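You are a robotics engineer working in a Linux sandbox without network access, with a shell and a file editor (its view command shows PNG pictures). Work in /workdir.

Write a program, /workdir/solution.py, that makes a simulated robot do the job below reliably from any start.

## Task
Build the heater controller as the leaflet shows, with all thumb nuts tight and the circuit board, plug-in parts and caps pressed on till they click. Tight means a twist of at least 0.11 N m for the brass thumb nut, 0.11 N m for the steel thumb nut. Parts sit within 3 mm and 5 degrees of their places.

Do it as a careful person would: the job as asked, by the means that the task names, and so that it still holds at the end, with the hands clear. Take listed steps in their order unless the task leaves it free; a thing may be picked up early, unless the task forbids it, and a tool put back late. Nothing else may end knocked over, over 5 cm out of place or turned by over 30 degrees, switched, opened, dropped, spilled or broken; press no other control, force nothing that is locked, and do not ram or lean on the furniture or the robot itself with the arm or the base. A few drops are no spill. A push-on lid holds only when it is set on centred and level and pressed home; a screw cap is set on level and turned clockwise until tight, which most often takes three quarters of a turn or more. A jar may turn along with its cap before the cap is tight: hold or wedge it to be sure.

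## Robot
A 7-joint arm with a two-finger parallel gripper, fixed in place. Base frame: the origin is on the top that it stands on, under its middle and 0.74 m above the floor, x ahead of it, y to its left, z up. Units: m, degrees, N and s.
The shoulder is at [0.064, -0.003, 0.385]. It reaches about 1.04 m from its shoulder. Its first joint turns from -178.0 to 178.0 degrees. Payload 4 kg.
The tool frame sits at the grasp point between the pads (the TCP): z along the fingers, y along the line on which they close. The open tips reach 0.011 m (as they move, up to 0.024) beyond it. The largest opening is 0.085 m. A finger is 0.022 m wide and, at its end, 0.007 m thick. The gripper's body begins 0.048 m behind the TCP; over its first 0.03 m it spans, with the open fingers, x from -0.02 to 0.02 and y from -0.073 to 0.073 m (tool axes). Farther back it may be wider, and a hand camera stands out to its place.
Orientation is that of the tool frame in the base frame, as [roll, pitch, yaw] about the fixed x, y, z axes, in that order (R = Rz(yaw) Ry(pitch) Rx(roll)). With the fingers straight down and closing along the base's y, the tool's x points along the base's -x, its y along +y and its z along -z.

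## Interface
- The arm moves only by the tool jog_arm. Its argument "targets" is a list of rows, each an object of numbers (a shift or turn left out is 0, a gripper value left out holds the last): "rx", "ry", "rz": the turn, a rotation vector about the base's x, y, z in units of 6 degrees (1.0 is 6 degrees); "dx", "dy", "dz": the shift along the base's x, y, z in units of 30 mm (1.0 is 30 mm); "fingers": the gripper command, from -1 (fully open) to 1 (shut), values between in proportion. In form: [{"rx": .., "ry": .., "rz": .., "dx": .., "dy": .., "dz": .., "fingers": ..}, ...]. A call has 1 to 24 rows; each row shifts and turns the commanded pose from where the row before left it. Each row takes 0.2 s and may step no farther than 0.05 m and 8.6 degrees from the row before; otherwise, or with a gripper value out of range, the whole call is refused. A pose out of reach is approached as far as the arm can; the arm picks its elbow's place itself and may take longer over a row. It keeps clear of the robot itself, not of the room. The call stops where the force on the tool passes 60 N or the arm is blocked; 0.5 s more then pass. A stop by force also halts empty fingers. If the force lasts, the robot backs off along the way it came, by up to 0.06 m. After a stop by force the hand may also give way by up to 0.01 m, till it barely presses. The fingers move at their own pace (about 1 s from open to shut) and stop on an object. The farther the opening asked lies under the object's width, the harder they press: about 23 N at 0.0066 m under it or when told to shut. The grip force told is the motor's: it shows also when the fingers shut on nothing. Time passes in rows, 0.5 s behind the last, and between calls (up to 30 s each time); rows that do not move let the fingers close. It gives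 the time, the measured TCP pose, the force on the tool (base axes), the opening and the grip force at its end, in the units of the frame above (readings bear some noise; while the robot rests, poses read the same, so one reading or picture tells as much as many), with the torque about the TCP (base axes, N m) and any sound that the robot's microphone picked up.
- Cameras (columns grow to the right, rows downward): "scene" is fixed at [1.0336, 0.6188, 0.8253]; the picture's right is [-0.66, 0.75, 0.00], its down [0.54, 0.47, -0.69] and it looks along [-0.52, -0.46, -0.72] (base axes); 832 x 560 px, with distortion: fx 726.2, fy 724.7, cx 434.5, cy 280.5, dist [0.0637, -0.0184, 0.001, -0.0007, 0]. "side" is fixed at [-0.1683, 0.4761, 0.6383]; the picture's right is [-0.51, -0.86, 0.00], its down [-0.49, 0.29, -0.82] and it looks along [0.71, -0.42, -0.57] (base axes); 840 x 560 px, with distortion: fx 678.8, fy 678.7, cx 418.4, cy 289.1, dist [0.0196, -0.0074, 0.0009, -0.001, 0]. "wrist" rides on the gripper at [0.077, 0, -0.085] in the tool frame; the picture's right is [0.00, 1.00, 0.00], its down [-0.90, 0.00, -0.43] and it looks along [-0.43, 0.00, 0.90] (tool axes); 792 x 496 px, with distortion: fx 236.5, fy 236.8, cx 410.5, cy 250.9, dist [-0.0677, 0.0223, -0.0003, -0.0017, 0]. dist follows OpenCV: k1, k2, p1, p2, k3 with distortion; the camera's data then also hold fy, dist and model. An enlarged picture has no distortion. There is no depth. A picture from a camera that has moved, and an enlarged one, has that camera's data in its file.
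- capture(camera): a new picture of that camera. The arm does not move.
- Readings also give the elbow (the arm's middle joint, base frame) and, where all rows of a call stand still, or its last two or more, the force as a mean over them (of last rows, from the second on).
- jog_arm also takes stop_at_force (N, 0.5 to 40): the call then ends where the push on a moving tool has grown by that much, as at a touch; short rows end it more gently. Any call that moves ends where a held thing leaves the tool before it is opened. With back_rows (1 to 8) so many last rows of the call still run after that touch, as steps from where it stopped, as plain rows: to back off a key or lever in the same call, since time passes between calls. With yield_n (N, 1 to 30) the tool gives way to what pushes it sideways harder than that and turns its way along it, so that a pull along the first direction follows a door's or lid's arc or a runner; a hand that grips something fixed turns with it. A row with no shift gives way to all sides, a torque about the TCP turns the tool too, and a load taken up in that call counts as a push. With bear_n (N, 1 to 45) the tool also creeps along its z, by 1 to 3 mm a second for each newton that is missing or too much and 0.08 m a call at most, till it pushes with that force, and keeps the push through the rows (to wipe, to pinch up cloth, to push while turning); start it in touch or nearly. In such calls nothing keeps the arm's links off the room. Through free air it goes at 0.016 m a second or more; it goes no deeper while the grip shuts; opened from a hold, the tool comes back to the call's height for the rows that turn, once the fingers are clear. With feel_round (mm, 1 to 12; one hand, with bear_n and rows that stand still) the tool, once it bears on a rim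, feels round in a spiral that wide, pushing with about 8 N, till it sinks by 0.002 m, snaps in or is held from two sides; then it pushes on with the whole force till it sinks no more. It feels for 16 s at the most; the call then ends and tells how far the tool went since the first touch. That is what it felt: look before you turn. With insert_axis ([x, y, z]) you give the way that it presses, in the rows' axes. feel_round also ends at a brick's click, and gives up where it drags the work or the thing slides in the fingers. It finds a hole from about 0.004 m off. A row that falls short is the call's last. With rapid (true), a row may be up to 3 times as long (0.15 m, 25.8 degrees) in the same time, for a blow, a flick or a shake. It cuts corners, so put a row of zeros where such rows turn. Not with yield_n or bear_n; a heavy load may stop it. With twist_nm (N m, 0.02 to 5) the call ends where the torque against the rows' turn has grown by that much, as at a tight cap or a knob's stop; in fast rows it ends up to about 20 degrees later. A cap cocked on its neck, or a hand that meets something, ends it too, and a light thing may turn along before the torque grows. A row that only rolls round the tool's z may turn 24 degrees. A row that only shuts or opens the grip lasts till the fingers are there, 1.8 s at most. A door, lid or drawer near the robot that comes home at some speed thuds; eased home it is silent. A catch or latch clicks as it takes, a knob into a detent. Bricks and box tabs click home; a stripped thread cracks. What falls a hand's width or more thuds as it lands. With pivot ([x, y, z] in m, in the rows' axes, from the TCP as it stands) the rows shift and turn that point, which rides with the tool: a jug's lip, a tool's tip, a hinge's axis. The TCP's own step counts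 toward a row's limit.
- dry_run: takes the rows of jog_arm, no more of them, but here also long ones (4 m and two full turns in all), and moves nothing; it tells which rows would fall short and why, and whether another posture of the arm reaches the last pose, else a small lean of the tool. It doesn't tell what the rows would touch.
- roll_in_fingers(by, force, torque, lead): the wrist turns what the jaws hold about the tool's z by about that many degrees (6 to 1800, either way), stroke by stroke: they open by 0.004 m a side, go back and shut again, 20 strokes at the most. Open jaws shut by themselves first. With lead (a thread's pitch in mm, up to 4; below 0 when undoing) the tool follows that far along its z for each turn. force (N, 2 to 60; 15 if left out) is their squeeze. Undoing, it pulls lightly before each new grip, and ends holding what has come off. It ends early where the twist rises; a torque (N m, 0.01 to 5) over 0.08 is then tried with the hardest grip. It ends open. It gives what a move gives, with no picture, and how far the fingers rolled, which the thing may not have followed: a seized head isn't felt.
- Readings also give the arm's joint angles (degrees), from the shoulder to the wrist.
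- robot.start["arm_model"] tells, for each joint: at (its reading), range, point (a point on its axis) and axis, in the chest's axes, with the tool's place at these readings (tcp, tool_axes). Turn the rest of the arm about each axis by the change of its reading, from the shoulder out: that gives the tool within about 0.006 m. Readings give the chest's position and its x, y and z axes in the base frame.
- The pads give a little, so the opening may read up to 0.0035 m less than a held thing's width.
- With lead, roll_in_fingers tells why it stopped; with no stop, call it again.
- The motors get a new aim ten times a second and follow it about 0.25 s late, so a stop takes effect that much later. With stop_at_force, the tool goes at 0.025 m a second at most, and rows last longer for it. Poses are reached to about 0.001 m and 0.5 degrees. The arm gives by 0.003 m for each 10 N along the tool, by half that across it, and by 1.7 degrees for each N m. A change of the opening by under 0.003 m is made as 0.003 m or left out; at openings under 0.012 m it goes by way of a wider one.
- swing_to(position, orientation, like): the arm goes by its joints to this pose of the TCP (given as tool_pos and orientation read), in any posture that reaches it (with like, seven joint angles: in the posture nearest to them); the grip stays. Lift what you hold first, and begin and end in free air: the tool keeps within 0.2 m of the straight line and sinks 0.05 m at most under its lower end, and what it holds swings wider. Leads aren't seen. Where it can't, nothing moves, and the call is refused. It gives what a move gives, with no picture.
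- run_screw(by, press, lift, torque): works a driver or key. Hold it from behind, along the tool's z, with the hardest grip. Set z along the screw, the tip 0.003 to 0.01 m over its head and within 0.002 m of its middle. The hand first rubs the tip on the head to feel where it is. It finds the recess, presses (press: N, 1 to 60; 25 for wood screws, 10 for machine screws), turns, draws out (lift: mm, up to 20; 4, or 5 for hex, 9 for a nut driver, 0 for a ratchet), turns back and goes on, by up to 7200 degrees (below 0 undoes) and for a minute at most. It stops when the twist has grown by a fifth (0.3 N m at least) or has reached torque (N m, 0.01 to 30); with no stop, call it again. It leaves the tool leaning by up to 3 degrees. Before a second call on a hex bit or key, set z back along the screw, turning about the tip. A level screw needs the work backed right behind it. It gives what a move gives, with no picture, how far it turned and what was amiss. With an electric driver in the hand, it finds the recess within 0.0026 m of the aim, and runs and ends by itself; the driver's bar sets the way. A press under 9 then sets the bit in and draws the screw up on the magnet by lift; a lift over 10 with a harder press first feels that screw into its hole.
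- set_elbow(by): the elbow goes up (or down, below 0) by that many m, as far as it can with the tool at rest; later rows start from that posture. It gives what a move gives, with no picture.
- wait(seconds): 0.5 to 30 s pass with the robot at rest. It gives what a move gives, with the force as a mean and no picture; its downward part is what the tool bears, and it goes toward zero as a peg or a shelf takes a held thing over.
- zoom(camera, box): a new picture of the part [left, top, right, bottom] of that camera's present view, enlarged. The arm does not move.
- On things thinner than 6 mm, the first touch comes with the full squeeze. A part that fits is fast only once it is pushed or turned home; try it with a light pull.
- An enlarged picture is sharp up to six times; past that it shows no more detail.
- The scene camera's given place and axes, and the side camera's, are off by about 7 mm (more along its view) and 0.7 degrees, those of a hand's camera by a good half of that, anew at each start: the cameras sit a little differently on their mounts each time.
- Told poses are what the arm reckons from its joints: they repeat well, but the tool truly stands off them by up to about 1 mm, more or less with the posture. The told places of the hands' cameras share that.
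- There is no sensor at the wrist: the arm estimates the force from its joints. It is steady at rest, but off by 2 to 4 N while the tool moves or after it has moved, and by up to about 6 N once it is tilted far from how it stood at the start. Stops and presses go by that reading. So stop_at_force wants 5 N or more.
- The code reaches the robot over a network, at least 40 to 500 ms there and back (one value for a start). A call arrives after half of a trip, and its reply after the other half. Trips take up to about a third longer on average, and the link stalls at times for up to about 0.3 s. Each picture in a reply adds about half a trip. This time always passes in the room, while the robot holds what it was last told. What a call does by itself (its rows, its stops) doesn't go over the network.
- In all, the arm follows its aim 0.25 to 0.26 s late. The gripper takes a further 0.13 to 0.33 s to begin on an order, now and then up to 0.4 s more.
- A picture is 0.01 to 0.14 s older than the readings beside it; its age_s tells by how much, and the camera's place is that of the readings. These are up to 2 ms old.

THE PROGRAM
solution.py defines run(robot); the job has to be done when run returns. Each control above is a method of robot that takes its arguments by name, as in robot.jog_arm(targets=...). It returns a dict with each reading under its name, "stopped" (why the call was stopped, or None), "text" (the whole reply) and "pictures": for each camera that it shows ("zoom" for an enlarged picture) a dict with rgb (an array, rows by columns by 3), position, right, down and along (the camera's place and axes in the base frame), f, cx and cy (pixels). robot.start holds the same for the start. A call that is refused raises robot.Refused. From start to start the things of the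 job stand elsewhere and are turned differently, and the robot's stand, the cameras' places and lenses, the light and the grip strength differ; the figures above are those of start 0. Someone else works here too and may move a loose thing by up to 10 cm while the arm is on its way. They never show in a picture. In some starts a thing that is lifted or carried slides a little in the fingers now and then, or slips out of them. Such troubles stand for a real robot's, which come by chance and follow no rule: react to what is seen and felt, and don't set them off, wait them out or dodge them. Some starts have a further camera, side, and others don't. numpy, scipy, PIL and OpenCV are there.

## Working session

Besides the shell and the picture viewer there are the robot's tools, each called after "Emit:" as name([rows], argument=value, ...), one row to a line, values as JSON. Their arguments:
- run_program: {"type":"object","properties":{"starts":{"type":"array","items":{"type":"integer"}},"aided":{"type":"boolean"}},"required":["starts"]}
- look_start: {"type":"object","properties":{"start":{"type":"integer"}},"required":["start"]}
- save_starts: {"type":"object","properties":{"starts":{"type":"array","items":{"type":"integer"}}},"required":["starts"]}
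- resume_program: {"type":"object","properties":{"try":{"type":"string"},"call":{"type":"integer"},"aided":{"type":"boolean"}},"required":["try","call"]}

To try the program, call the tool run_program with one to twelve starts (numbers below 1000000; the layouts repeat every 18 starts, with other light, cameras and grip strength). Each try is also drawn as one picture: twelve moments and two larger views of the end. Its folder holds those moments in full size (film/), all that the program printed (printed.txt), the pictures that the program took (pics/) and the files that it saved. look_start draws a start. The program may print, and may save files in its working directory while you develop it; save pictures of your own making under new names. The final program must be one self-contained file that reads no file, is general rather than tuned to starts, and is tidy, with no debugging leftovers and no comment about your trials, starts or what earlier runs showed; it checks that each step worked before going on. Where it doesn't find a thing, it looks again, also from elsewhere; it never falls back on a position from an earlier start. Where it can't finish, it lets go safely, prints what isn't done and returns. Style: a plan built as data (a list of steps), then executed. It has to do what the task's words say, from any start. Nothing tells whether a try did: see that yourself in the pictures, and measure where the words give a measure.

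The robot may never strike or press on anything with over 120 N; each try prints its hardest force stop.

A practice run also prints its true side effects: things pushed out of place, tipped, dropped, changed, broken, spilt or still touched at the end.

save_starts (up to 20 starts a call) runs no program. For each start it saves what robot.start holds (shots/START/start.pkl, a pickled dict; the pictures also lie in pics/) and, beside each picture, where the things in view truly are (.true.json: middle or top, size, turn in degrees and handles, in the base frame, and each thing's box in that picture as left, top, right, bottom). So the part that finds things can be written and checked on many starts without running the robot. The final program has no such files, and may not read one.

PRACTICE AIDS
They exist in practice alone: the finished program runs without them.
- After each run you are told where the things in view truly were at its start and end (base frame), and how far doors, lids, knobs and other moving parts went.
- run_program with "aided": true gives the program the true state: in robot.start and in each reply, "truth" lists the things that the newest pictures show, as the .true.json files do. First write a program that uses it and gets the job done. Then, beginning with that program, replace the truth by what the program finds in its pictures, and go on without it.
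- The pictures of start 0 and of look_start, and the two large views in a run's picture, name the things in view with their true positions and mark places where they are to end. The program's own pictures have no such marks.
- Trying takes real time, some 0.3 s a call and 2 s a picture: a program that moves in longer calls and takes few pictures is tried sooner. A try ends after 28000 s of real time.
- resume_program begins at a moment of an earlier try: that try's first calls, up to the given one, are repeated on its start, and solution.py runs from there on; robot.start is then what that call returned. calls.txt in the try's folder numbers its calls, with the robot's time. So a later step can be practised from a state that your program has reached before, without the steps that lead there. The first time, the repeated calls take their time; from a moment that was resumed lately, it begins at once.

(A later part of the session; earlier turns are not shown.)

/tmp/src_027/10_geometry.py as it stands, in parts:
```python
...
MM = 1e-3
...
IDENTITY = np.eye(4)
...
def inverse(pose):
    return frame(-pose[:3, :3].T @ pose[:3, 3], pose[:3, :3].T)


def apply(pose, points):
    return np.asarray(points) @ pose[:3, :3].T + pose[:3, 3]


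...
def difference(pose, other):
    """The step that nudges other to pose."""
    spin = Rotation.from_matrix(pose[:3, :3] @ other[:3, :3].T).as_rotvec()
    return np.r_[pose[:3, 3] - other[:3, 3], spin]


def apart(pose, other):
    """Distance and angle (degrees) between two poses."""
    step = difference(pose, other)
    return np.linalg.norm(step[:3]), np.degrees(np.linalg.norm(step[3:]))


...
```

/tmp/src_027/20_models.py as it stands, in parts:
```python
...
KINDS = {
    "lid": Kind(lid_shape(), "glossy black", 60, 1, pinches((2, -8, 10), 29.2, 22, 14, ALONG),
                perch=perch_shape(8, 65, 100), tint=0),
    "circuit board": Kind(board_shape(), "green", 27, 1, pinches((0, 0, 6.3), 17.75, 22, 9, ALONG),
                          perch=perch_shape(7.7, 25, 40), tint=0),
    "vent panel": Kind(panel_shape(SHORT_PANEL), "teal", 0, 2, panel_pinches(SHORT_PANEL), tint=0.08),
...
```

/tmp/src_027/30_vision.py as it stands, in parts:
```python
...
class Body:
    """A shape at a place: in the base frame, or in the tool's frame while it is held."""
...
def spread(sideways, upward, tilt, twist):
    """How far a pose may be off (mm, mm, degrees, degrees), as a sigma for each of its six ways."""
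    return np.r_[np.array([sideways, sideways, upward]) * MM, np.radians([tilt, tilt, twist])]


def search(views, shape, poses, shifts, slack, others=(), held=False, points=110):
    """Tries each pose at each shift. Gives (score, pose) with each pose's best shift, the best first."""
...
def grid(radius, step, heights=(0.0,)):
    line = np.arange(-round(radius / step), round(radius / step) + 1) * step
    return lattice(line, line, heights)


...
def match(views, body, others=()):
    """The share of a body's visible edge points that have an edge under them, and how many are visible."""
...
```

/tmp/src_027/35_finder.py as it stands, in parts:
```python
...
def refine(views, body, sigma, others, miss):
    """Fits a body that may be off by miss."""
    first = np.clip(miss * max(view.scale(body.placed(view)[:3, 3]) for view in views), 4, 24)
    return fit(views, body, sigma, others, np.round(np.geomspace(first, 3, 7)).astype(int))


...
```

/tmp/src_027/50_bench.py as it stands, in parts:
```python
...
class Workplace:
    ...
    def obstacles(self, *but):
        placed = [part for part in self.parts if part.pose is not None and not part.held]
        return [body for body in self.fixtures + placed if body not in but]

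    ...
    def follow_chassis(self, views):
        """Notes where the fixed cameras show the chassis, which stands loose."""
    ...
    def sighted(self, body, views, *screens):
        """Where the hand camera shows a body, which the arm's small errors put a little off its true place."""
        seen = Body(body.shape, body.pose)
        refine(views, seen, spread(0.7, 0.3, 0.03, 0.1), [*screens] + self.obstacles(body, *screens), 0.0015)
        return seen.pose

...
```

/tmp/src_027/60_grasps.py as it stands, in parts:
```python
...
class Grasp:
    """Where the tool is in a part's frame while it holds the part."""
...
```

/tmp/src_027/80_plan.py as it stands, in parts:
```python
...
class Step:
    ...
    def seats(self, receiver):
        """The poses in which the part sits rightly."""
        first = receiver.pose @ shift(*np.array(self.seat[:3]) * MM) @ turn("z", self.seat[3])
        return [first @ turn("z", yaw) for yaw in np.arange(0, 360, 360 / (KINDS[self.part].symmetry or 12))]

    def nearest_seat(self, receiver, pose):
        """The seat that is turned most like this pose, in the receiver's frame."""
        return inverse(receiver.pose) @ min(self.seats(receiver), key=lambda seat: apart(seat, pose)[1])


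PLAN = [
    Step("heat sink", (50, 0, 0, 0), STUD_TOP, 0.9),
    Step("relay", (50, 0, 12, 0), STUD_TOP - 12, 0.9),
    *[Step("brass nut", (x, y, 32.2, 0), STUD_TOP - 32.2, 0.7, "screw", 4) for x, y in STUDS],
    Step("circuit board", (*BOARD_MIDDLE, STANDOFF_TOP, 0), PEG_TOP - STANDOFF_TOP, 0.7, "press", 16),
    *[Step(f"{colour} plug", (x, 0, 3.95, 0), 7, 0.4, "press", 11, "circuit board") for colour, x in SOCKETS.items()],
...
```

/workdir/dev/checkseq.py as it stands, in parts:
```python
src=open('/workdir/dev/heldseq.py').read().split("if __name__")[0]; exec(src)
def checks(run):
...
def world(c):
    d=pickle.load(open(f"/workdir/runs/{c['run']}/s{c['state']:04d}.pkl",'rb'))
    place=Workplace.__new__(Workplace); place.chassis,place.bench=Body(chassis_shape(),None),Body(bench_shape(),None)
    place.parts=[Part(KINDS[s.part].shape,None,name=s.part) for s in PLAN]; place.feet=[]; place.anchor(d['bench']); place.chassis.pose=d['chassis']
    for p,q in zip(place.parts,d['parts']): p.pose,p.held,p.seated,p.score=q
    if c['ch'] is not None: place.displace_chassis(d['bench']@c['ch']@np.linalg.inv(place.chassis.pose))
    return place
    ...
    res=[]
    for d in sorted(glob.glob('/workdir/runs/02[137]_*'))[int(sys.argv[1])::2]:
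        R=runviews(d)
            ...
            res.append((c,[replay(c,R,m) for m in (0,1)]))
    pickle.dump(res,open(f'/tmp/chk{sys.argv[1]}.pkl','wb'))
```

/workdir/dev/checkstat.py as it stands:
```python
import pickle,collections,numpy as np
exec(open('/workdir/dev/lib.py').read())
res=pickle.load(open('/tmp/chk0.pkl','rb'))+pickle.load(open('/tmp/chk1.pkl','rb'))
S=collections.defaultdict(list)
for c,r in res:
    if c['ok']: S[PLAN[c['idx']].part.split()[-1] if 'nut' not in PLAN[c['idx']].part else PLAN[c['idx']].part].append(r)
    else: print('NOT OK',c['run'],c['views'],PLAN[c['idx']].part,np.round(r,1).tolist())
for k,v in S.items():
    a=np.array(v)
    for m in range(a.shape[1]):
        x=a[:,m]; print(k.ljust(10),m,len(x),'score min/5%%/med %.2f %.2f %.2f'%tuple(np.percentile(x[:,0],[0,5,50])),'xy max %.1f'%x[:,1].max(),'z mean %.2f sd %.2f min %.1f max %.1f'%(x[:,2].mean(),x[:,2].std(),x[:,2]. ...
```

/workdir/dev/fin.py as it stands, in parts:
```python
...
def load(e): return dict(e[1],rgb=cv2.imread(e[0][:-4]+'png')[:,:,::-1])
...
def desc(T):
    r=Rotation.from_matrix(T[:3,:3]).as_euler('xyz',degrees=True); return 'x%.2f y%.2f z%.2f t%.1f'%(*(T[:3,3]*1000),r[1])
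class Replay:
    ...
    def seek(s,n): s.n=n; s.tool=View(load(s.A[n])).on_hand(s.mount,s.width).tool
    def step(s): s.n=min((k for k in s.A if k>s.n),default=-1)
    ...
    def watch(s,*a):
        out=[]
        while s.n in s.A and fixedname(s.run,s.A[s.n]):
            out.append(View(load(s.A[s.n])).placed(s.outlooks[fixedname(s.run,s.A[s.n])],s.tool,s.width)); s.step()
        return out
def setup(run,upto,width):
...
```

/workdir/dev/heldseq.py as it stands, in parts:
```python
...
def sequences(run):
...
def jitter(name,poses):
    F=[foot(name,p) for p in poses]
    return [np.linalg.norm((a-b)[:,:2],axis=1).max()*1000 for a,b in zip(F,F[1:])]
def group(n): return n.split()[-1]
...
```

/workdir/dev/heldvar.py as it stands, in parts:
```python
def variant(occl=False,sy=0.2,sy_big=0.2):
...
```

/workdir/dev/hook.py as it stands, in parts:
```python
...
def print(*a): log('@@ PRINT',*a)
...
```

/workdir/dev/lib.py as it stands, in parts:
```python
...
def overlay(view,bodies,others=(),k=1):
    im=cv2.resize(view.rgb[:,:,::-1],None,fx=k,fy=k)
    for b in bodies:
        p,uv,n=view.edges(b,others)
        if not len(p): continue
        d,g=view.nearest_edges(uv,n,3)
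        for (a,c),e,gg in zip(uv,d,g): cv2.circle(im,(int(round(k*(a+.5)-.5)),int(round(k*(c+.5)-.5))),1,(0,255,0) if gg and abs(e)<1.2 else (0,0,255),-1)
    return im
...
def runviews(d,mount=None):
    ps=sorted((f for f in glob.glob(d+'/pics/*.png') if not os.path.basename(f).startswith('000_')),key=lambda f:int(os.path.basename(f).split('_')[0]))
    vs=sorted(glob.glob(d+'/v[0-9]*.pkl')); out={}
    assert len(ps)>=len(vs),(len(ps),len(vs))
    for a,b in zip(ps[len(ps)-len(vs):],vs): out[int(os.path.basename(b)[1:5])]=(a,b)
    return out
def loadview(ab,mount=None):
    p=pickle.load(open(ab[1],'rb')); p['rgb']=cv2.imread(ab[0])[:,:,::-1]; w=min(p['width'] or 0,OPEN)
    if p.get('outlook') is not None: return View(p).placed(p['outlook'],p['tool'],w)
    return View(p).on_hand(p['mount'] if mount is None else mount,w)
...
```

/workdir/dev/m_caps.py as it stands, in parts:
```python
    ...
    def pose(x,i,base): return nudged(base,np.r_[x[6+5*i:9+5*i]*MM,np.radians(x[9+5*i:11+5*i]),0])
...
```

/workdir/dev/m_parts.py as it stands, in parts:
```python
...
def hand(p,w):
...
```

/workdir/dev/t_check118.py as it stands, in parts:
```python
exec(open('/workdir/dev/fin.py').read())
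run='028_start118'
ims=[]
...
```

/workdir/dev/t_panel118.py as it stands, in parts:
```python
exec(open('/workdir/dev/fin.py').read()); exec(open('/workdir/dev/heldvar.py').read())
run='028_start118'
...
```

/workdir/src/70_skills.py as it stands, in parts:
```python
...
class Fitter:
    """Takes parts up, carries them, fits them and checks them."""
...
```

```bash
cd /workdir; cat dev/hook.py; sed -n 30,60p dev/lib.py; grep -n "see_held" runs/027_start110/log.txt | head -5
```

```text
# ======== DEV HOOKS
import warnings; warnings.simplefilter('ignore')
import sys, builtins, pickle, time as _time, traceback
_LOG=open('log.txt','w'); _T0=_time.time(); VIEWS=[]
def log(*a): builtins.print(*a,file=_LOG,flush=True)
def fmt(p): return f"[{p[0,3]*1e3:.2f} {p[1,3]*1e3:.2f} {p[2,3]*1e3:.2f} | {' '.join('%.2f'%x for x in Rotation.from_matrix(p[:3,:3]).as_euler('xyz',degrees=True))}]"
def fd(e): return f"[{' '.join('%.2f'%x for x in e[:3]*1e3)} | {' '.join('%.2f'%x for x in np.degrees(e[3:]))}]"
NC=[0]; WP=[None]
STATE=None; CAP=4000
class Spy:
    def __init__(s,r):
        s._r=r; s.start=r.start; s.Refused=r.Refused
        if STATE:
            s.start=dict(STATE['start'],**{k:v for k,v in r.start.items() if k!='pictures'}); NC[0]=STATE['call']
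            for q in s.start['pictures'].values(): q['rgb']=np.zeros(q['rgb'],np.uint8)
    def __getattr__(s,n):
        def f(**k):
            if _time.time()-_T0>CAP: raise SystemError('dev time cap')
            try: r=getattr(s._r,n)(**k)
            except s._r.Refused as e:
                NC[0]+=1; log(f'#{NC[0]} {n} REFUSED {e} {k}'); raise
            NC[0]+=1
            if n in('zoom','capture'):
                p=dict(list(r['pictures'].values())[0]); p.update(tool=WP[0].hand.tool,width=WP[0].hand.width,mount=WP[0].hand.mount if WP[0] else None,outlook=WP[0].hand.outlooks.get(k['camera']))
                log(f'#{NC[0]} {n} {k["camera"]}')
                if SAVE:
                    q=dict(p); q['rgb']=None; pickle.dump(q,open(f'v{NC[0]:04d}.pkl','wb'))
                return r
            a={x:y for x,y in k.items() if x not in('targets','position','orientation','like')}
            if 'targets' in k:
                t=k['targets']; a['n']=len(t); a['d']=[round(sum(x.get(c,0) for x in t)*30,2) for c in('dx','dy','dz')]
                if 'fingers' in t[-1]: a['w']=round((1-t[-1]['fingers'])*42.5,1)
            if 'like' in k: a['err']=round(float(np.abs(np.array(k['like'])-r['joint angles']).max()),1)
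            T=frame(r['tool_pos'],Rotation.from_euler('xyz',r['orientation'],degrees=True).as_matrix())
            if WP[0] is not None and WP[0].bench.pose is not None: T=inverse(WP[0].bench.pose)@T
            std=('clock','tool_pos','orientation','ft_force','mean force','moment','width','gripper_force','joint angles','elbow','stopped','text','pictures','truth','chest position','chest axes',"joints allow a turn about the tool's z of")
            ex={x:y for x,y in r.items() if x not in std and not x.startswith('stopped')}
            log(f"#{NC[0]} t={r['clock']:.0f}/{_time.time()-_T0:.0f} {n} {a} -> [{' '.join('%.1f'%x for x in T[:3,3]*1e3)}] F={r['ft_force']} w={r['width']*1e3:.1f} g={r['gripper_force']} {(r['stopped'] or '').replace('the force on the tool changed by as much as was asked','TOUCH').split('; the commanded')[0]} {ex or ''}"+(f" M={r['moment']}" if n=='roll_in_fingers' or 'twist_nm' in k else ''))
            if TEXT: log('   '+r['text'].replace('\n',' ; '))
            return r
        return f
SAVE=True; TEXT=False
_refine=refine
def refine(views,body,sigma,others,miss):
    p0=body.pose; r=_refine(views,body,sigma,others,miss)
    if sys._getframe(1).f_code.co_name not in('best_fit','find_panels','see_held','<listcomp>','check','find_fallen','settle','find_mark'):
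        log(f'   fit[{sys._getframe(1).f_code.co_name}] {getattr(body,"name","body")} {r:.2f} moved {fd(difference(body.pose,p0))} at {fmt(body.pose if body.held else inverse(WP[0].bench.pose)@body.pose)}')
    return r
def traced(cls,name,show=None):
    f=getattr(cls,name)
    def g(self,*a,**k):
        t=_time.time(); who=next((x.name for x in a if isinstance(x,Part)),'')
        try: r=f(self,*a,**k)
        except Exception as e: log(f'== {name} {who} RAISED {type(e).__name__} {e}'); raise
        if not (name=='best_grasp' and 'on_end' in (sys._getframe(1).f_code.co_name,sys._getframe(2).f_code.co_name)): log(f'== {name} {who} {_time.time()-t:.0f}s',show(self,r,*a) if show else '')
        return r
    setattr(cls,name,g)
def pp(p): return 'None' if p.pose is None else fmt(p.pose if p.held else inverse(WP[0].bench.pose)@p.pose)
traced(Workplace,'inspect',lambda s,r,p:f'{r} {p.score:.2f} {pp(p)} lean {lean(p.pose):.0f} or {p.oriented}')
traced(Workplace,'survey',lambda s,r:''.join(f'\n     {p.name} {pp(p)}' for p in s.parts))
traced(Planner,'best_grasp',lambda s,r,*a:f'cost {r[0]:.1f}'+(f' tilt {r[1].tilt:.0f} w {r[1].width*1e3:.1f} open {r[2].opening*1e3:.1f} gcost {r[1].cost:.1f} {fmt(r[1].pose)}' if r[1] else ''))
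def save_state(w,tag):
    pickle.dump(dict(chassis=w.chassis.pose,bench=w.bench.pose,mount=w.hand.mount,outlooks=w.hand.outlooks,gains=w.gains,feet=[(f.shape.solids,f.shape.edges,f.pose) for f in w.fixtures[5:]],parts=[(p.pose,p.held,p.seated,p.score) for p in w.parts],start={k:(v if k!='pictures' else {n:dict(q,rgb=q['rgb'].shape) for n,q in v.items()}) for k,v in w.hand.robot.start.items()}),open(f's{NC[0]:04d}.pkl','wb'))
    log('#### STATE',NC[0],tag)
def load_state(w,d):
    w.anchor(d.get('bench',d['chassis'])); w.chassis.pose=d['chassis']; w.hand.mount=d['mount']; w.hand.outlooks=d['outlooks']; w.gains=d['gains']
    for so,ed,p in d['feet']: sh=Shape(3); sh.solids,sh.edges=so,ed; w.fixtures.append(Body(sh,p)); w.feet+=w.fixtures[-1:]*(len(so)==4)
    for p,q in zip(w.parts,d['parts']): p.pose,p.held,p.seated,p.score=q


def tr_step():
    f=Fitter.fit_part
    def g(self,part,step):
        save_state(self.place,'begin '+part.name); t=_time.time()
        r=f(self,part,step); log('@@ DONE' if r else '@@ FAILED',part.name,pp(part),f'{_time.time()-t:.0f}s'); return r
    Fitter.fit_part=g
    rc=Fitter.recover
    def rr(self,part,*a,**k):
        log('@@ TROUBLE',part.name,sys.exc_info()[1]); return rc(self,part,*a,**k)
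    Fitter.recover=rr
tr_step()
_sc=sight_chassis
def sight_chassis(views,ch,reach):
    r=_sc(views,ch,reach)
    if reach>0.03: log(f'== fixed camera {r[0]:.2f}',fd(difference(r[1],ch.pose)))
    return r
traced(Fitter,'drag'); traced(Fitter,'make_room',lambda s,r,p:f'{r} {fmt(inverse(WP[0].bench.pose)@WP[0].chassis.pose)}'); traced(Planner,'way_out',lambda s,r,p,g:'None' if r is None else f'{fmt(inverse(WP[0].bench.pose)@r[0])} pull {np.round(r[2]@WP[0].bench.pose[:3,:3]*1e3)}'); traced(Planner,'on_end',lambda s,r,*a:' '.join('%.0f'%c for c,_ in r)); traced(Workplace,'sifted',lambda s,r,v,k,f:' '.join(fmt(inverse(WP[0].bench.pose)@p) for p in r[:3]))
traced(Fitter,'set_down',lambda s,r,p,a:fmt(inverse(WP[0].bench.pose)@a.place)); traced(Fitter,'take'); traced(Fitter,'align',lambda s,r,p,st,rc,a:'seat '+fmt(inverse(WP[0].bench.pose)@a.place)+' tool_z_at_seat %.1f'%((inverse(WP[0].bench.pose)@a.place@s.grasp.pose)[2,3]*1e3)); traced(Fitter,'check',lambda s,r,p,*a:f'{r} {p.score:.2f} '+fmt(inverse(WP[0].chassis.pose)@p.pose)); traced(Fitter,'see_held',lambda s,r,p,*a:f'{p.score:.2f} '+fmt(p.pose))
def print(*a): log('@@ PRINT',*a)
_Workplace=Workplace
def Workplace(robot,names):
    w=_Workplace(Spy(robot),names); WP[0]=w
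    if STATE:
        load_state(w,STATE); w.find_chassis=w.calibrate=w.survey=lambda:None
    return w
_run=run
def run(robot):
    try: _run(robot)
    except Exception: log('@@ CRASH',traceback.format_exc()); builtins.print('CRASH')
    builtins.print('seated',sum(p.seated for p in WP[0].parts),'troubles',sum('@@ TROUBLE' in l for l in open('log.txt')))
    return out
def loadview(ab,mount=None):
    p=pickle.load(open(ab[1],'rb')); p['rgb']=cv2.imread(ab[0])[:,:,::-1]; w=min(p['width'] or 0,OPEN)
    if p.get('outlook') is not None: return View(p).placed(p['outlook'],p['tool'],w)
    return View(p).on_hand(p['mount'] if mount is None else mount,w)
SURV={0:'runs/006_start0',**{s:f'runs/007_start{s}' for s in (1,2,3,4,7,8,9,10,11,13,14,15)}}
def survey(s):
    ch,m=pickle.load(open(SURV[s]+'/cal.pkl','rb')); return ch,m,[loadview(x,m) for x in list(runviews(SURV[s]).values())[6:14]]
class Fake:
    def __init__(s,st):
        s.start=dict(st); s.start['pictures']={n:dict(q,rgb=np.zeros(q['rgb'],np.uint8)) for n,q in st['pictures'].items()}
def world(run,call):
    d=pickle.load(open(f'/workdir/runs/{run}/s{call:04d}.pkl','rb')); w=Workplace(Fake(d['start']),[s.part for s in PLAN])
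    w.anchor(d.get('bench',d['chassis'])); w.chassis.pose=d['chassis']; w.hand.mount=d['mount']; w.hand.outlooks=d['outlooks']; w.gains=d['gains']
    for so,ed,p in d['feet']: sh=Shape(3); sh.solids,sh.edges=so,ed; w.fixtures.append(Body(sh,p)); w.feet+=w.fixtures[-1:]*(len(so)==4)
    for p,q in zip(w.parts,d['parts']): p.pose,p.held,p.seated,p.score=q[:4]
    return w
def fmt(p): return f"[{p[0,3]*1e3:.1f} {p[1,3]*1e3:.1f} {p[2,3]*1e3:.1f} | {' '.join('%.1f'%x for x in Rotation.from_matrix(p[:3,:3]).as_euler('xyz',degrees=True))}]"
def unfmt(s):
    a=[float(x) for x in s.strip('[]').replace('|',' ').split()]; return frame(np.array(a[:3])*MM,Rotation.from_euler('xyz',a[3:],degrees=True).as_matrix())
import warnings; warnings.simplefilter('ignore')
101:== see_held heat sink 1s 0.93 [-8.59 -0.12 19.91 | -179.46 50.06 -179.73]
110:== see_held heat sink 1s 0.89 [-9.61 -0.13 21.08 | -179.55 54.34 -179.72]
138:== see_held heat sink 1s 0.90 [0.58 0.02 17.73 | 179.84 -5.64 -179.78]
149:== see_held heat sink 2s 0.85 [-0.14 -0.10 18.64 | 179.83 -4.86 -179.78]
156:== see_held heat sink 2s 0.88 [0.22 -0.05 18.13 | 179.78 -5.23 -179.83]
```

```bash
cd /workdir; export OMP_NUM_THREADS=1 OPENBLAS_NUM_THREADS=1
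cat > dev/t_heldall.py <<'E'
src=open('/workdir/dev/checkseq.py').read().split("if __name__")[0]; exec(src); exec(open('/workdir/dev/heldvar.py').read())
NEW=Fitter.see_held; OLD=variant()
class H:
    def look(s,*a): return s.view
def replay_seq(s,R,fn):
    ev=s['ev']; first=next(i for i,e in enumerate(ev) if e['ov'])
    if first==0: return None
    d=pickle.load(open(f"/workdir/runs/{s['run']}/s{s['state']:04d}.pkl",'rb')); idx=[p[2] for p in d['parts']].index(False)
    place=world(dict(run=s['run'],state=s['state'],ch=ev[first]['ch'])); part=place.parts[idx]; step=PLAN[idx]
    if part.name!=s['name']: return None
    receiver=next((o for o in place.parts if o.name==step.onto),place.chassis)
    f=Fitter.__new__(Fitter); f.place=place; f.hand=hand=H(); part.pose,part.held=ev[first-1]['pose'],True; f.grasp=Grasp(inverse(part.pose),0.0)
    out=[]
    for e in ev[first:]:
        if e['touched'] or not e['ov']: break
        v=loadview(R[e['n']]); p=pickle.load(open(R[e['n']][1],'rb')); hand.view,hand.tool,hand.mount,hand.width=v,p['tool'],p['mount'],p['width']
        ov=[loadview(R[n]) for n in e['ov']]; seen=d['bench']@e['seen'][0]
        for o in ov: o.camera=seen@inverse(receiver.pose)@o.camera
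        ok=fn(f,part,ov); out.append((part.pose.copy(),part.score,ok,e['pose']))
    return out
res=[]
for d in sorted(glob.glob('/workdir/runs/02[137]_*'))[int(sys.argv[1])::2]:
    R=runviews(d)
    for s in sequences(os.path.basename(d)):
        if s['name'] in KINDS and any(e['ov'] for e in s['ev']) and (KINDS[s['name']].is_small or '027' in d):
            try: r=[replay_seq(s,R,fn) for fn in (OLD,NEW)]
            except Exception as e: print(s['run'],s['name'],repr(e)); continue
            if r[0]: res.append((s['run'],s['name'],s['ev'][0]['n'],r))
    pickle.dump(res,open(f'/tmp/held{sys.argv[1]}.pkl','wb'))
E
ls -d runs/02[137]_* | wc -l
(timeout 570 python3 dev/t_heldall.py 0 & timeout 570 python3 dev/t_heldall.py 1; wait) 2>&1 | tail
```

```text
26
                                                     ^
SyntaxError: unterminated string literal (detected at line 1)
Traceback (most recent call last):
  File "/workdir/dev/t_heldall.py", line 1, in <module>
    src=open('/workdir/dev/checkseq.py').read().split("if __name__")[0]; exec(src); exec(open('/workdir/dev/heldvar.py').read())
                                                                         ~~~~^^^^^
  File "<string>", line 1
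    src=open('/workdir/dev/heldseq.py').read().split("
                                                     ^
SyntaxError: unterminated string literal (detected at line 1)
```

```bash
cd /workdir; export OMP_NUM_THREADS=1 OPENBLAS_NUM_THREADS=1
sed -i '1s/split("if __name__")\[0\]/rsplit("if __name__",1)[0]/' dev/t_heldall.py
(timeout 570 python3 dev/t_heldall.py 0 & timeout 570 python3 dev/t_heldall.py 1; wait) 2>&1 | tail
```

```text
(no output)
```

```bash
cd /workdir; export OMP_NUM_THREADS=1 OPENBLAS_NUM_THREADS=1
cat > dev/t_heldstat.py <<'E'
src=open('/workdir/dev/heldseq.py').read().rsplit("if __name__",1)[0]; exec(src)
import collections
res=pickle.load(open('/tmp/held0.pkl','rb'))+pickle.load(open('/tmp/held1.pkl','rb'))
print(len(res),len({r[0] for r in res}))
S=collections.defaultdict(list)
for run,name,n,(a,b) in res:
    rep=max(jitter(name,[x[0],x[3]])[0] for x in a)
    j=[max(jitter(name,[x[0] for x in r]),default=0) for r in (a,b)]
    y=[max(abs(x[0][1,3]) for x in r)*1000 for r in (a,b)]
    S[group(name)].append((rep,*j,*y,jitter(name,[a[-1][0],b[-1][0]])[0],a[-1][1],b[-1][1],all(x[2] for x in a),all(x[2] for x in b),run,n))
for k,v in S.items():
    a=np.array([x[:10] for x in v],float); q=lambda i:np.round(np.percentile(a[:,i],[50,90,100]),2)
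    print(k,len(v),'repro',q(0),'\n  jitter old',q(1),'new',q(2),'y old',q(3),'new',q(4),'\n  diff',q(5),'score',a[:,6].mean().round(3),a[:,7].mean().round(3),'ok',a[:,8].mean(),a[:,9].mean())
    print('   ',[(round(x[5],1),round(x[1],1),round(x[2],1),x[10][:3]+x[10][9:],x[11]) for x in sorted(v,key=lambda x:-x[5])[:5]])
E
python3 dev/t_heldstat.py
```

```text
255 24
nut 81 repro [0.07 0.35 2.3 ] 
  jitter old [0.12 0.31 0.77] new [0.12 0.32 0.77] y old [0.05 0.1  0.17] new [0.04 0.1  0.17] 
  diff [0.04 0.16 0.51] score 0.8 0.798 ok 1.0 1.0
    [(np.float64(0.5), np.float64(0.2), np.float64(0.1), '02310', 1805), (np.float64(0.4), np.float64(0.2), np.float64(0.3), '027111', 1017), (np.float64(0.3), np.float64(0.4), np.float64(0.8), '0211', 1066), (np.float64(0.3), np.float64(0.0), np.float64(0.2), '0218', 133), (np.float64(0.2), np.float64(0.7), np.float64(0.6), '02317', 412)]
plug 92 repro [0.01 0.23 1.5 ] 
  jitter old [0.22 0.5  1.26] new [0.18 0.48 1.15] y old [0.25 0.37 0.47] new [0.06 0.25 0.36] 
  diff [0.18 0.39 1.11] score 0.81 0.828 ok 1.0 1.0
    [(np.float64(1.1), np.float64(0.5), np.float64(0.1), '027113', 493), (np.float64(1.0), np.float64(1.3), np.float64(0.9), '027108', 522), (np.float64(0.8), np.float64(0.9), np.float64(0.9), '02315', 485), (np.float64(0.7), np.float64(0.5), np.float64(0.5), '027109', 610), (np.float64(0.5), np.float64(0.3), np.float64(0.4), '02310', 425)]
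cap 34 repro [0.01 0.1  0.32] 
  jitter old [0.1  0.16 0.26] new [0.09 0.15 0.26] y old [0.05 0.1  0.19] new [0.04 0.09 0.16] 
  diff [0.01 0.03 0.04] score 0.858 0.857 ok 1.0 1.0
    [(np.float64(0.0), np.float64(0.1), np.float64(0.1), '0216', 1139), (np.float64(0.0), np.float64(0.1), np.float64(0.1), '027109', 1042), (np.float64(0.0), np.float64(0.1), np.float64(0.1), '027113', 957), (np.float64(0.0), np.float64(0.1), np.float64(0.1), '02312', 1009), (np.float64(0.0), np.float64(0.3), np.float64(0.3), '02314', 1251)]
sink 6 repro [0.01 0.02 0.02] 
  jitter old [0.11 0.27 0.41] new [0.11 0.27 0.41] y old [0.17 0.29 0.33] new [0.17 0.29 0.33] 
  diff [0. 0. 0.] score 0.898 0.898 ok 1.0 1.0
    [(np.float64(0.0), np.float64(0.1), np.float64(0.1), '027108', 77), (np.float64(0.0), np.float64(0.4), np.float64(0.4), '027110', 86), (np.float64(0.0), np.float64(0.1), np.float64(0.1), '027112', 55), (np.float64(0.0), np.float64(0.1), np.float64(0.1), '027109', 56), (np.float64(0.0), np.float64(0.1), np.float64(0.1), '027111', 57)]
relay 6 repro [0.02 0.09 0.14] 
  jitter old [0.21 0.32 0.35] new [0.21 0.32 0.35] y old [0.08 0.13 0.18] new [0.08 0.13 0.18] 
  diff [0. 0. 0.] score 0.826 0.826 ok 1.0 1.0
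    [(np.float64(0.0), np.float64(0.2), np.float64(0.2), '027108', 114), (np.float64(0.0), np.float64(0.2), np.float64(0.2), '027110', 122), (np.float64(0.0), np.float64(0.1), np.float64(0.1), '027112', 90), (np.float64(0.0), np.float64(0.4), np.float64(0.4), '027109', 90), (np.float64(0.0), np.float64(0.3), np.float64(0.3), '027111', 92)]
board 6 repro [0.01 0.01 0.02] 
  jitter old [0.34 0.66 0.87] new [0.33 0.68 0.87] y old [0.1  0.18 0.22] new [0.1  0.18 0.22] 
  diff [0.   0.   0.01] score 0.834 0.845 ok 1.0 1.0
    [(np.float64(0.0), np.float64(0.1), np.float64(0.1), '027112', 283), (np.float64(0.0), np.float64(0.3), np.float64(0.3), '027110', 269), (np.float64(0.0), np.float64(0.4), np.float64(0.4), '027109', 267), (np.float64(0.0), np.float64(0.9), np.float64(0.9), '027108', 262), (np.float64(0.0), np.float64(0.5), np.float64(0.5), '027111', 225)]
panel 24 repro [0.02 0.19 0.3 ] 
  jitter old [0.29 0.51 0.75] new [0.3  0.46 0.75] y old [0.19 0.38 0.42] new [0.18 0.38 0.42] 
  diff [0.   0.06 0.17] score 0.78 0.783 ok 1.0 1.0
    [(np.float64(0.2), np.float64(0.3), np.float64(0.3), '027111', 761), (np.float64(0.1), np.float64(0.5), np.float64(0.5), '027108', 724), (np.float64(0.1), np.float64(0.4), np.float64(0.4), '027112', 754), (np.float64(0.1), np.float64(0.2), np.float64(0.2), '027109', 800), (np.float64(0.0), np.float64(0.2), np.float64(0.2), '027111', 671)]
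lid 6 repro [0.01 0.01 0.02] 
  jitter old [0.18 0.33 0.39] new [0.18 0.33 0.39] y old [8.18 8.38 8.44] new [8.18 8.38 8.44] 
  diff [0. 0. 0.] score 0.76 0.76 ok 1.0 1.0
    [(np.float64(0.0), np.float64(0.3), np.float64(0.3), '027108', 768), (np.float64(0.0), np.float64(0.2), np.float64(0.2), '027110', 829), (np.float64(0.0), np.float64(0.1), np.float64(0.1), '027112', 803), (np.float64(0.0), np.float64(0.2), np.float64(0.2), '027109', 850), (np.float64(0.0), np.float64(0.4), np.float64(0.4), '027111', 805)]
```

```bash
cd /workdir; export OMP_NUM_THREADS=1 OPENBLAS_NUM_THREADS=1
cat > dev/t_chk2.py <<'E'
src=open('/workdir/dev/checkseq.py').read().rsplit("if __name__",1)[0]; exec(src)
def rep(place,idx,relative,views):
    part=place.parts[idx]; step=PLAN[idx]; receiver=place.chassis
    part.pose,others=receiver.pose@relative,place.obstacles(part)
    for v in views: v.camera=receiver.pose@inverse(place.sighted(receiver,[v],part))@v.camera
    seat=place.sighted(receiver,views,part)@relative
    shifts=grid(0.0015,0.0005,np.arange(-1.5,step.entry+6,0.5)*MM)
    part.pose=search(views,part.shape,[seat],shifts,0.0005,others,points=200)[0][1]
    score=refine(views,part,spread(0.7,1,1,1),others,0.001)
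    miss,angle=difference(part.pose,seat)[:3]*1000,apart(part.pose,seat)[1]
    return score,np.hypot(*miss[:2]),miss[2],angle
res=pickle.load(open(f'/tmp/chk{sys.argv[1]}.pkl','rb')); out=[]; RR={}
for c,r in res:
    if KINDS[PLAN[c['idx']].part].is_panel:
        R=RR.setdefault(c['run'],None) or runviews('/workdir/runs/'+c['run']); RR[c['run']]=R
        place=world(c); step=PLAN[c['idx']]
        out.append((c,r+[rep(place,c['idx'],step.nearest_seat(place.chassis,place.chassis.pose@c['pose']),[loadview(R[n]) for n in c['views']])]))
pickle.dump(out,open(f'/tmp/chkp{sys.argv[1]}.pkl','wb'))
if sys.argv[1]=='1':
    exec(open('/workdir/dev/fin.py').read().split('\n',1)[1])
    run='028_start118'
    for k,w,a,b,si in ((10,0.015,998,1001,0),(10,0.0,1010,1012,0),(10,0.015,1051,1054,0),(12,0.015,1149,1152,0),(12,0.0,1161,1164,0)):
        for j in range(len(PLAN[k].seats(Body(None,IDENTITY)))):
            hand,place,f=setup(run,k,w)
            hand.seek(a); views=[hand.look()]; hand.seek(b); views.append(hand.look()); place.follow_chassis(hand.watch())
            print(k,a,j,np.round(rep(place,k,inverse(place.chassis.pose)@PLAN[k].seats(place.chassis)[j],views),2))
E
(timeout 570 python3 dev/t_chk2.py 0 & timeout 570 python3 dev/t_chk2.py 1; wait) 2>&1 | tail -20; sed 's#/tmp/chk\([01]\)#/tmp/chkp\1#g' dev/checkstat.py > /tmp/cs.py; python3 /tmp/cs.py
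```

```text
10 998 0 [ 0.69  1.13 -1.03  0.07]
10 1010 0 [0.7  2.21 4.4  1.81]
10 1051 0 [0.85 1.08 0.33 0.31]
12 1149 0 [0.83 1.08 0.73 0.28]
12 1149 1 [0.83 1.08 0.73 0.28]
12 1161 0 [0.88 1.08 0.42 0.24]
12 1161 1 [0.88 1.08 0.42 0.24]
NOT OK 021_start0 [1080, 1082] silver panel [[0.3, 1.9, 14.4, 1.0], [0.3, 1.9, 14.3, 1.0], [0.3, 1.9, 14.3, 1.0]]
NOT OK 021_start0 [1091, 1093] silver panel [[0.3, 1.3, 6.1, 0.5], [0.3, 1.3, 6.0, 0.4], [0.3, 1.3, 6.0, 0.4]]
NOT OK 021_start0 [1102, 1104] silver panel [[0.3, 1.0, 5.8, 0.4], [0.3, 1.0, 5.7, 0.4], [0.3, 1.4, 5.5, 0.3]]
NOT OK 021_start0 [1113, 1115] silver panel [[0.3, 0.9, 6.3, 0.6], [0.3, 1.0, 6.0, 0.7], [0.3, 0.9, 6.0, 0.7]]
NOT OK 021_start0 [1124, 1126] silver panel [[0.2, 1.4, 5.2, 0.5], [0.2, 1.5, 5.3, 0.5], [0.2, 1.5, 5.3, 0.5]]
NOT OK 021_start0 [1135, 1137] silver panel [[0.3, 1.3, 5.6, 0.4], [0.3, 1.2, 5.5, 0.3], [0.3, 1.5, 5.4, 0.4]]
NOT OK 021_start0 [1146, 1148] silver panel [[0.4, 1.1, 5.5, 1.4], [0.3, 1.1, 5.6, 1.0], [0.3, 1.1, 5.6, 1.0]]
NOT OK 021_start0 [1157, 1159] silver panel [[0.3, 1.0, 6.0, 0.9], [0.3, 1.0, 5.9, 0.8], [0.3, 1.4, 5.8, 0.8]]
NOT OK 021_start0 [1168, 1170] silver panel [[0.4, 1.1, 5.6, 0.6], [0.3, 0.9, 6.0, 0.6], [0.4, 1.2, 5.5, 0.6]]
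NOT OK 021_start0 [1179, 1181] silver panel [[0.3, 1.1, 6.0, 0.3], [0.3, 0.9, 5.9, 0.3], [0.3, 0.9, 5.9, 0.3]]
NOT OK 021_start0 [1220, 1222] silver panel [[0.3, 1.1, 15.3, 0.5], [0.3, 2.1, 14.4, 0.6], [0.3, 1.6, 14.3, 0.6]]
NOT OK 021_start0 [1318, 1320] silver panel [[0.0, 2.1, -1.5, 0.0], [0.0, 2.1, -1.5, 0.0], [0.0, 2.1, -1.5, 0.0]]
NOT OK 021_start0 [1504, 1506] silver panel [[0.7, 2.4, 3.4, 0.2], [0.2, 2.5, 23.9, 1.6], [0.2, 2.4, 23.7, 1.8]]
NOT OK 021_start0 [1510, 1512] silver panel [[0.0, 2.1, -1.5, 0.0], [0.0, 2.1, 34.0, 0.0], [0.0, 1.1, 33.0, 0.0]]
NOT OK 021_start0 [1516, 1518] silver panel [[0.0, 1.4, 29.5, 0.1], [0.1, 1.0, 28.2, 1.3], [0.0, 1.4, 28.5, 0.1]]
NOT OK 021_start0 [1522, 1524] silver panel [[0.1, 1.4, 13.0, 0.6], [0.1, 1.7, 13.4, 0.4], [0.3, 1.9, 18.6, 1.5]]
NOT OK 021_start0 [1528, 1530] silver panel [[0.3, 0.9, 17.0, 1.5], [0.3, 1.1, 19.8, 1.5], [0.1, 1.6, 11.2, 0.6]]
NOT OK 021_start0 [1534, 1536] silver panel [[0.0, 1.5, 35.0, 0.0], [0.0, 1.1, 35.5, 0.0], [0.0, 2.1, 34.5, 0.0]]
NOT OK 021_start0 [1540, 1542] silver panel [[0.0, 2.0, 31.9, 0.3], [0.0, 1.4, 29.9, 0.3], [0.0, 1.4, 29.9, 0.3]]
NOT OK 021_start0 [1546, 1548] silver panel [[0.3, 0.9, 22.8, 1.3], [0.1, 1.7, 29.1, 0.5], [0.0, 1.2, 26.0, 0.7]]
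NOT OK 021_start0 [1552, 1554] silver panel [[0.1, 2.0, 11.2, 0.5], [0.1, 1.8, 8.0, 0.9], [0.2, 1.4, 24.5, 0.5]]
NOT OK 021_start0 [1589, 1591] silver panel [[0.0, 1.1, -1.5, 0.0], [0.8, 2.0, 1.5, 0.2], [0.8, 2.0, 1.5, 0.2]]
NOT OK 021_start0 [1595, 1597] silver panel [[0.0, 1.4, -0.5, 0.0], [0.0, 2.1, -1.5, 0.0], [0.0, 1.4, -0.5, 0.0]]
NOT OK 021_start0 [1601, 1603] silver panel [[0.2, 1.6, 33.1, 0.9], [0.2, 1.6, 33.1, 0.9], [0.2, 1.7, 33.2, 0.9]]
NOT OK 021_start0 [1607, 1609] silver panel [[0.2, 2.1, 30.4, 1.2], [0.2, 2.4, 29.9, 1.0], [0.2, 1.7, 29.2, 1.1]]
NOT OK 021_start0 [1613, 1615] silver panel [[0.0, 2.1, -1.5, 0.0], [0.0, 2.1, -1.5, 0.0], [0.0, 2.1, -1.5, 0.0]]
NOT OK 021_start0 [1619, 1621] silver panel [[0.1, 1.0, 29.1, 1.6], [0.1, 1.0, 29.1, 1.6], [0.1, 1.1, 28.6, 1.6]]
NOT OK 021_start0 [1625, 1627] silver panel [[0.3, 1.6, 18.6, 1.6], [0.3, 1.4, 18.9, 1.2], [0.1, 1.4, 15.4, 0.5]]
NOT OK 021_start0 [1631, 1633] silver panel [[0.6, 1.3, -0.1, 0.1], [0.6, 1.3, -0.1, 0.1], [0.6, 1.8, 4.4, 0.1]]
NOT OK 021_start0 [1637, 1639] silver panel [[0.0, 2.1, -1.5, 0.0], [0.0, 2.1, -1.5, 0.0], [0.0, 2.1, -1.5, 0.0]]
NOT OK 021_start0 [1643, 1645] silver panel [[0.0, 1.4, -1.5, 0.0], [0.0, 1.4, -1.5, 0.0], [0.0, 1.4, -1.5, 0.0]]
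panel      0 108 score min/5%/med 0.00 0.00 0.85 xy max 2.7 z mean 3.89 sd 8.64 min -2.0 max 34.7 ang max 2.0
panel      1 108 score min/5%/med 0.00 0.00 0.86 xy max 2.3 z mean 4.17 sd 9.00 min -1.6 max 39.2 ang max 2.0
panel      2 108 score min/5%/med 0.00 0.00 0.86 xy max 2.4 z mean 3.59 sd 8.49 min -1.6 max 36.0 ang max 2.0
```

```bash
cd /workdir; export OMP_NUM_THREADS=1 OPENBLAS_NUM_THREADS=1
sed -i "s/^for c,r in res:/res=[x for x in res if x[0]['run']!='021_start0']\nfor c,r in res:/" /tmp/cs.py; python3 /tmp/cs.py
cat > /tmp/t.py <<'E'
exec(open('/workdir/dev/fin.py').read())
run='028_start118'; ims=[]
for k,w,a,b in ((10,0.015,998,1001),(10,0.0,1010,1012)):
    hand,place,f=setup(run,k,w); part=place.parts[k]; step=PLAN[k]; receiver=place.chassis
    hand.seek(a); views=[hand.look()]; hand.seek(b); views.append(hand.look()); place.follow_chassis(hand.watch())
    relative=inverse(receiver.pose)@step.seats(receiver)[0]
    part.pose,others=receiver.pose@relative,place.obstacles(part)
    for v in views:
        s=place.sighted(receiver,[v],part); print('  view',desc(inverse(receiver.pose)@s),'%.2f/%d'%match([v],Body(receiver.shape,s),[part]+place.obstacles(part,receiver)),np.round(apply(inverse(receiver.pose),v.eye)*1000))
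        v.camera=receiver.pose@inverse(s)@v.camera
    seat=place.sighted(receiver,views,part)@relative
    shifts=grid(0.0015,0.0005,np.arange(-1.5,step.entry+6,0.5)*MM)
    for s0,p in search(views,part.shape,[seat],shifts,0.0005,others,points=200)[:5]+[(0,seat)]:
        part.pose=p; sc=refine(views,part,spread(0.7,1,1,1),others,0.001)
        print(a,'%.2f'%s0,desc(inverse(seat)@p),'->%.2f'%sc,desc(inverse(seat)@part.pose),'%.1f'%apart(seat,part.pose)[1],['%.2f/%d'%match([v],part,others) for v in views])
    part.pose=seat
    ims.append(np.hstack([overlay(v,[part,receiver],others+[part]) for v in views]))
cv2.imwrite('/tmp/sheet.png',np.vstack(ims))
E
python3 /tmp/t.py
```

```text
panel      0 104 score min/5%/med 0.00 0.00 0.85 xy max 2.7 z mean 3.68 sd 8.46 min -2.0 max 34.7 ang max 2.0
panel      1 104 score min/5%/med 0.00 0.00 0.86 xy max 2.3 z mean 3.96 sd 8.85 min -1.5 max 39.2 ang max 2.0
panel      2 104 score min/5%/med 0.00 0.00 0.86 xy max 2.4 z mean 3.37 sd 8.30 min -1.5 max 36.0 ang max 2.0
  view x-0.94 y-0.77 z0.18 t-0.0 0.73/508 [117. -65. 167.]
  view x-0.28 y-0.93 z-0.05 t-0.0 0.38/349 [ -48. -155.  226.]
998 0.77 x-1.07 y-0.34 z-0.50 t0.0 ->0.69 x-1.07 y-0.37 z-1.03 t-0.0 0.1 ['0.75/108', '0.49/59']
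998 0.00 x0.00 y0.00 z0.00 t0.0 ->0.67 x0.00 y-0.14 z-0.93 t-0.2 0.3 ['0.72/108', '0.48/58']
  view x-1.02 y-0.28 z0.62 t0.0 0.80/467 [109. -65. 189.]
  view x-0.18 y-0.81 z-0.19 t-0.0 0.33/394 [ -47. -156.  225.]
1010 0.74 x-0.01 y-0.70 z4.50 t0.0 ->0.70 x-0.59 y-2.12 z4.40 t0.3 1.8 ['0.71/87', '0.65/126']
1010 0.00 x0.00 y0.00 z0.00 t0.0 ->0.65 x-0.00 y-0.15 z-0.78 t0.1 0.3 ['0.72/78', '0.50/68']
```

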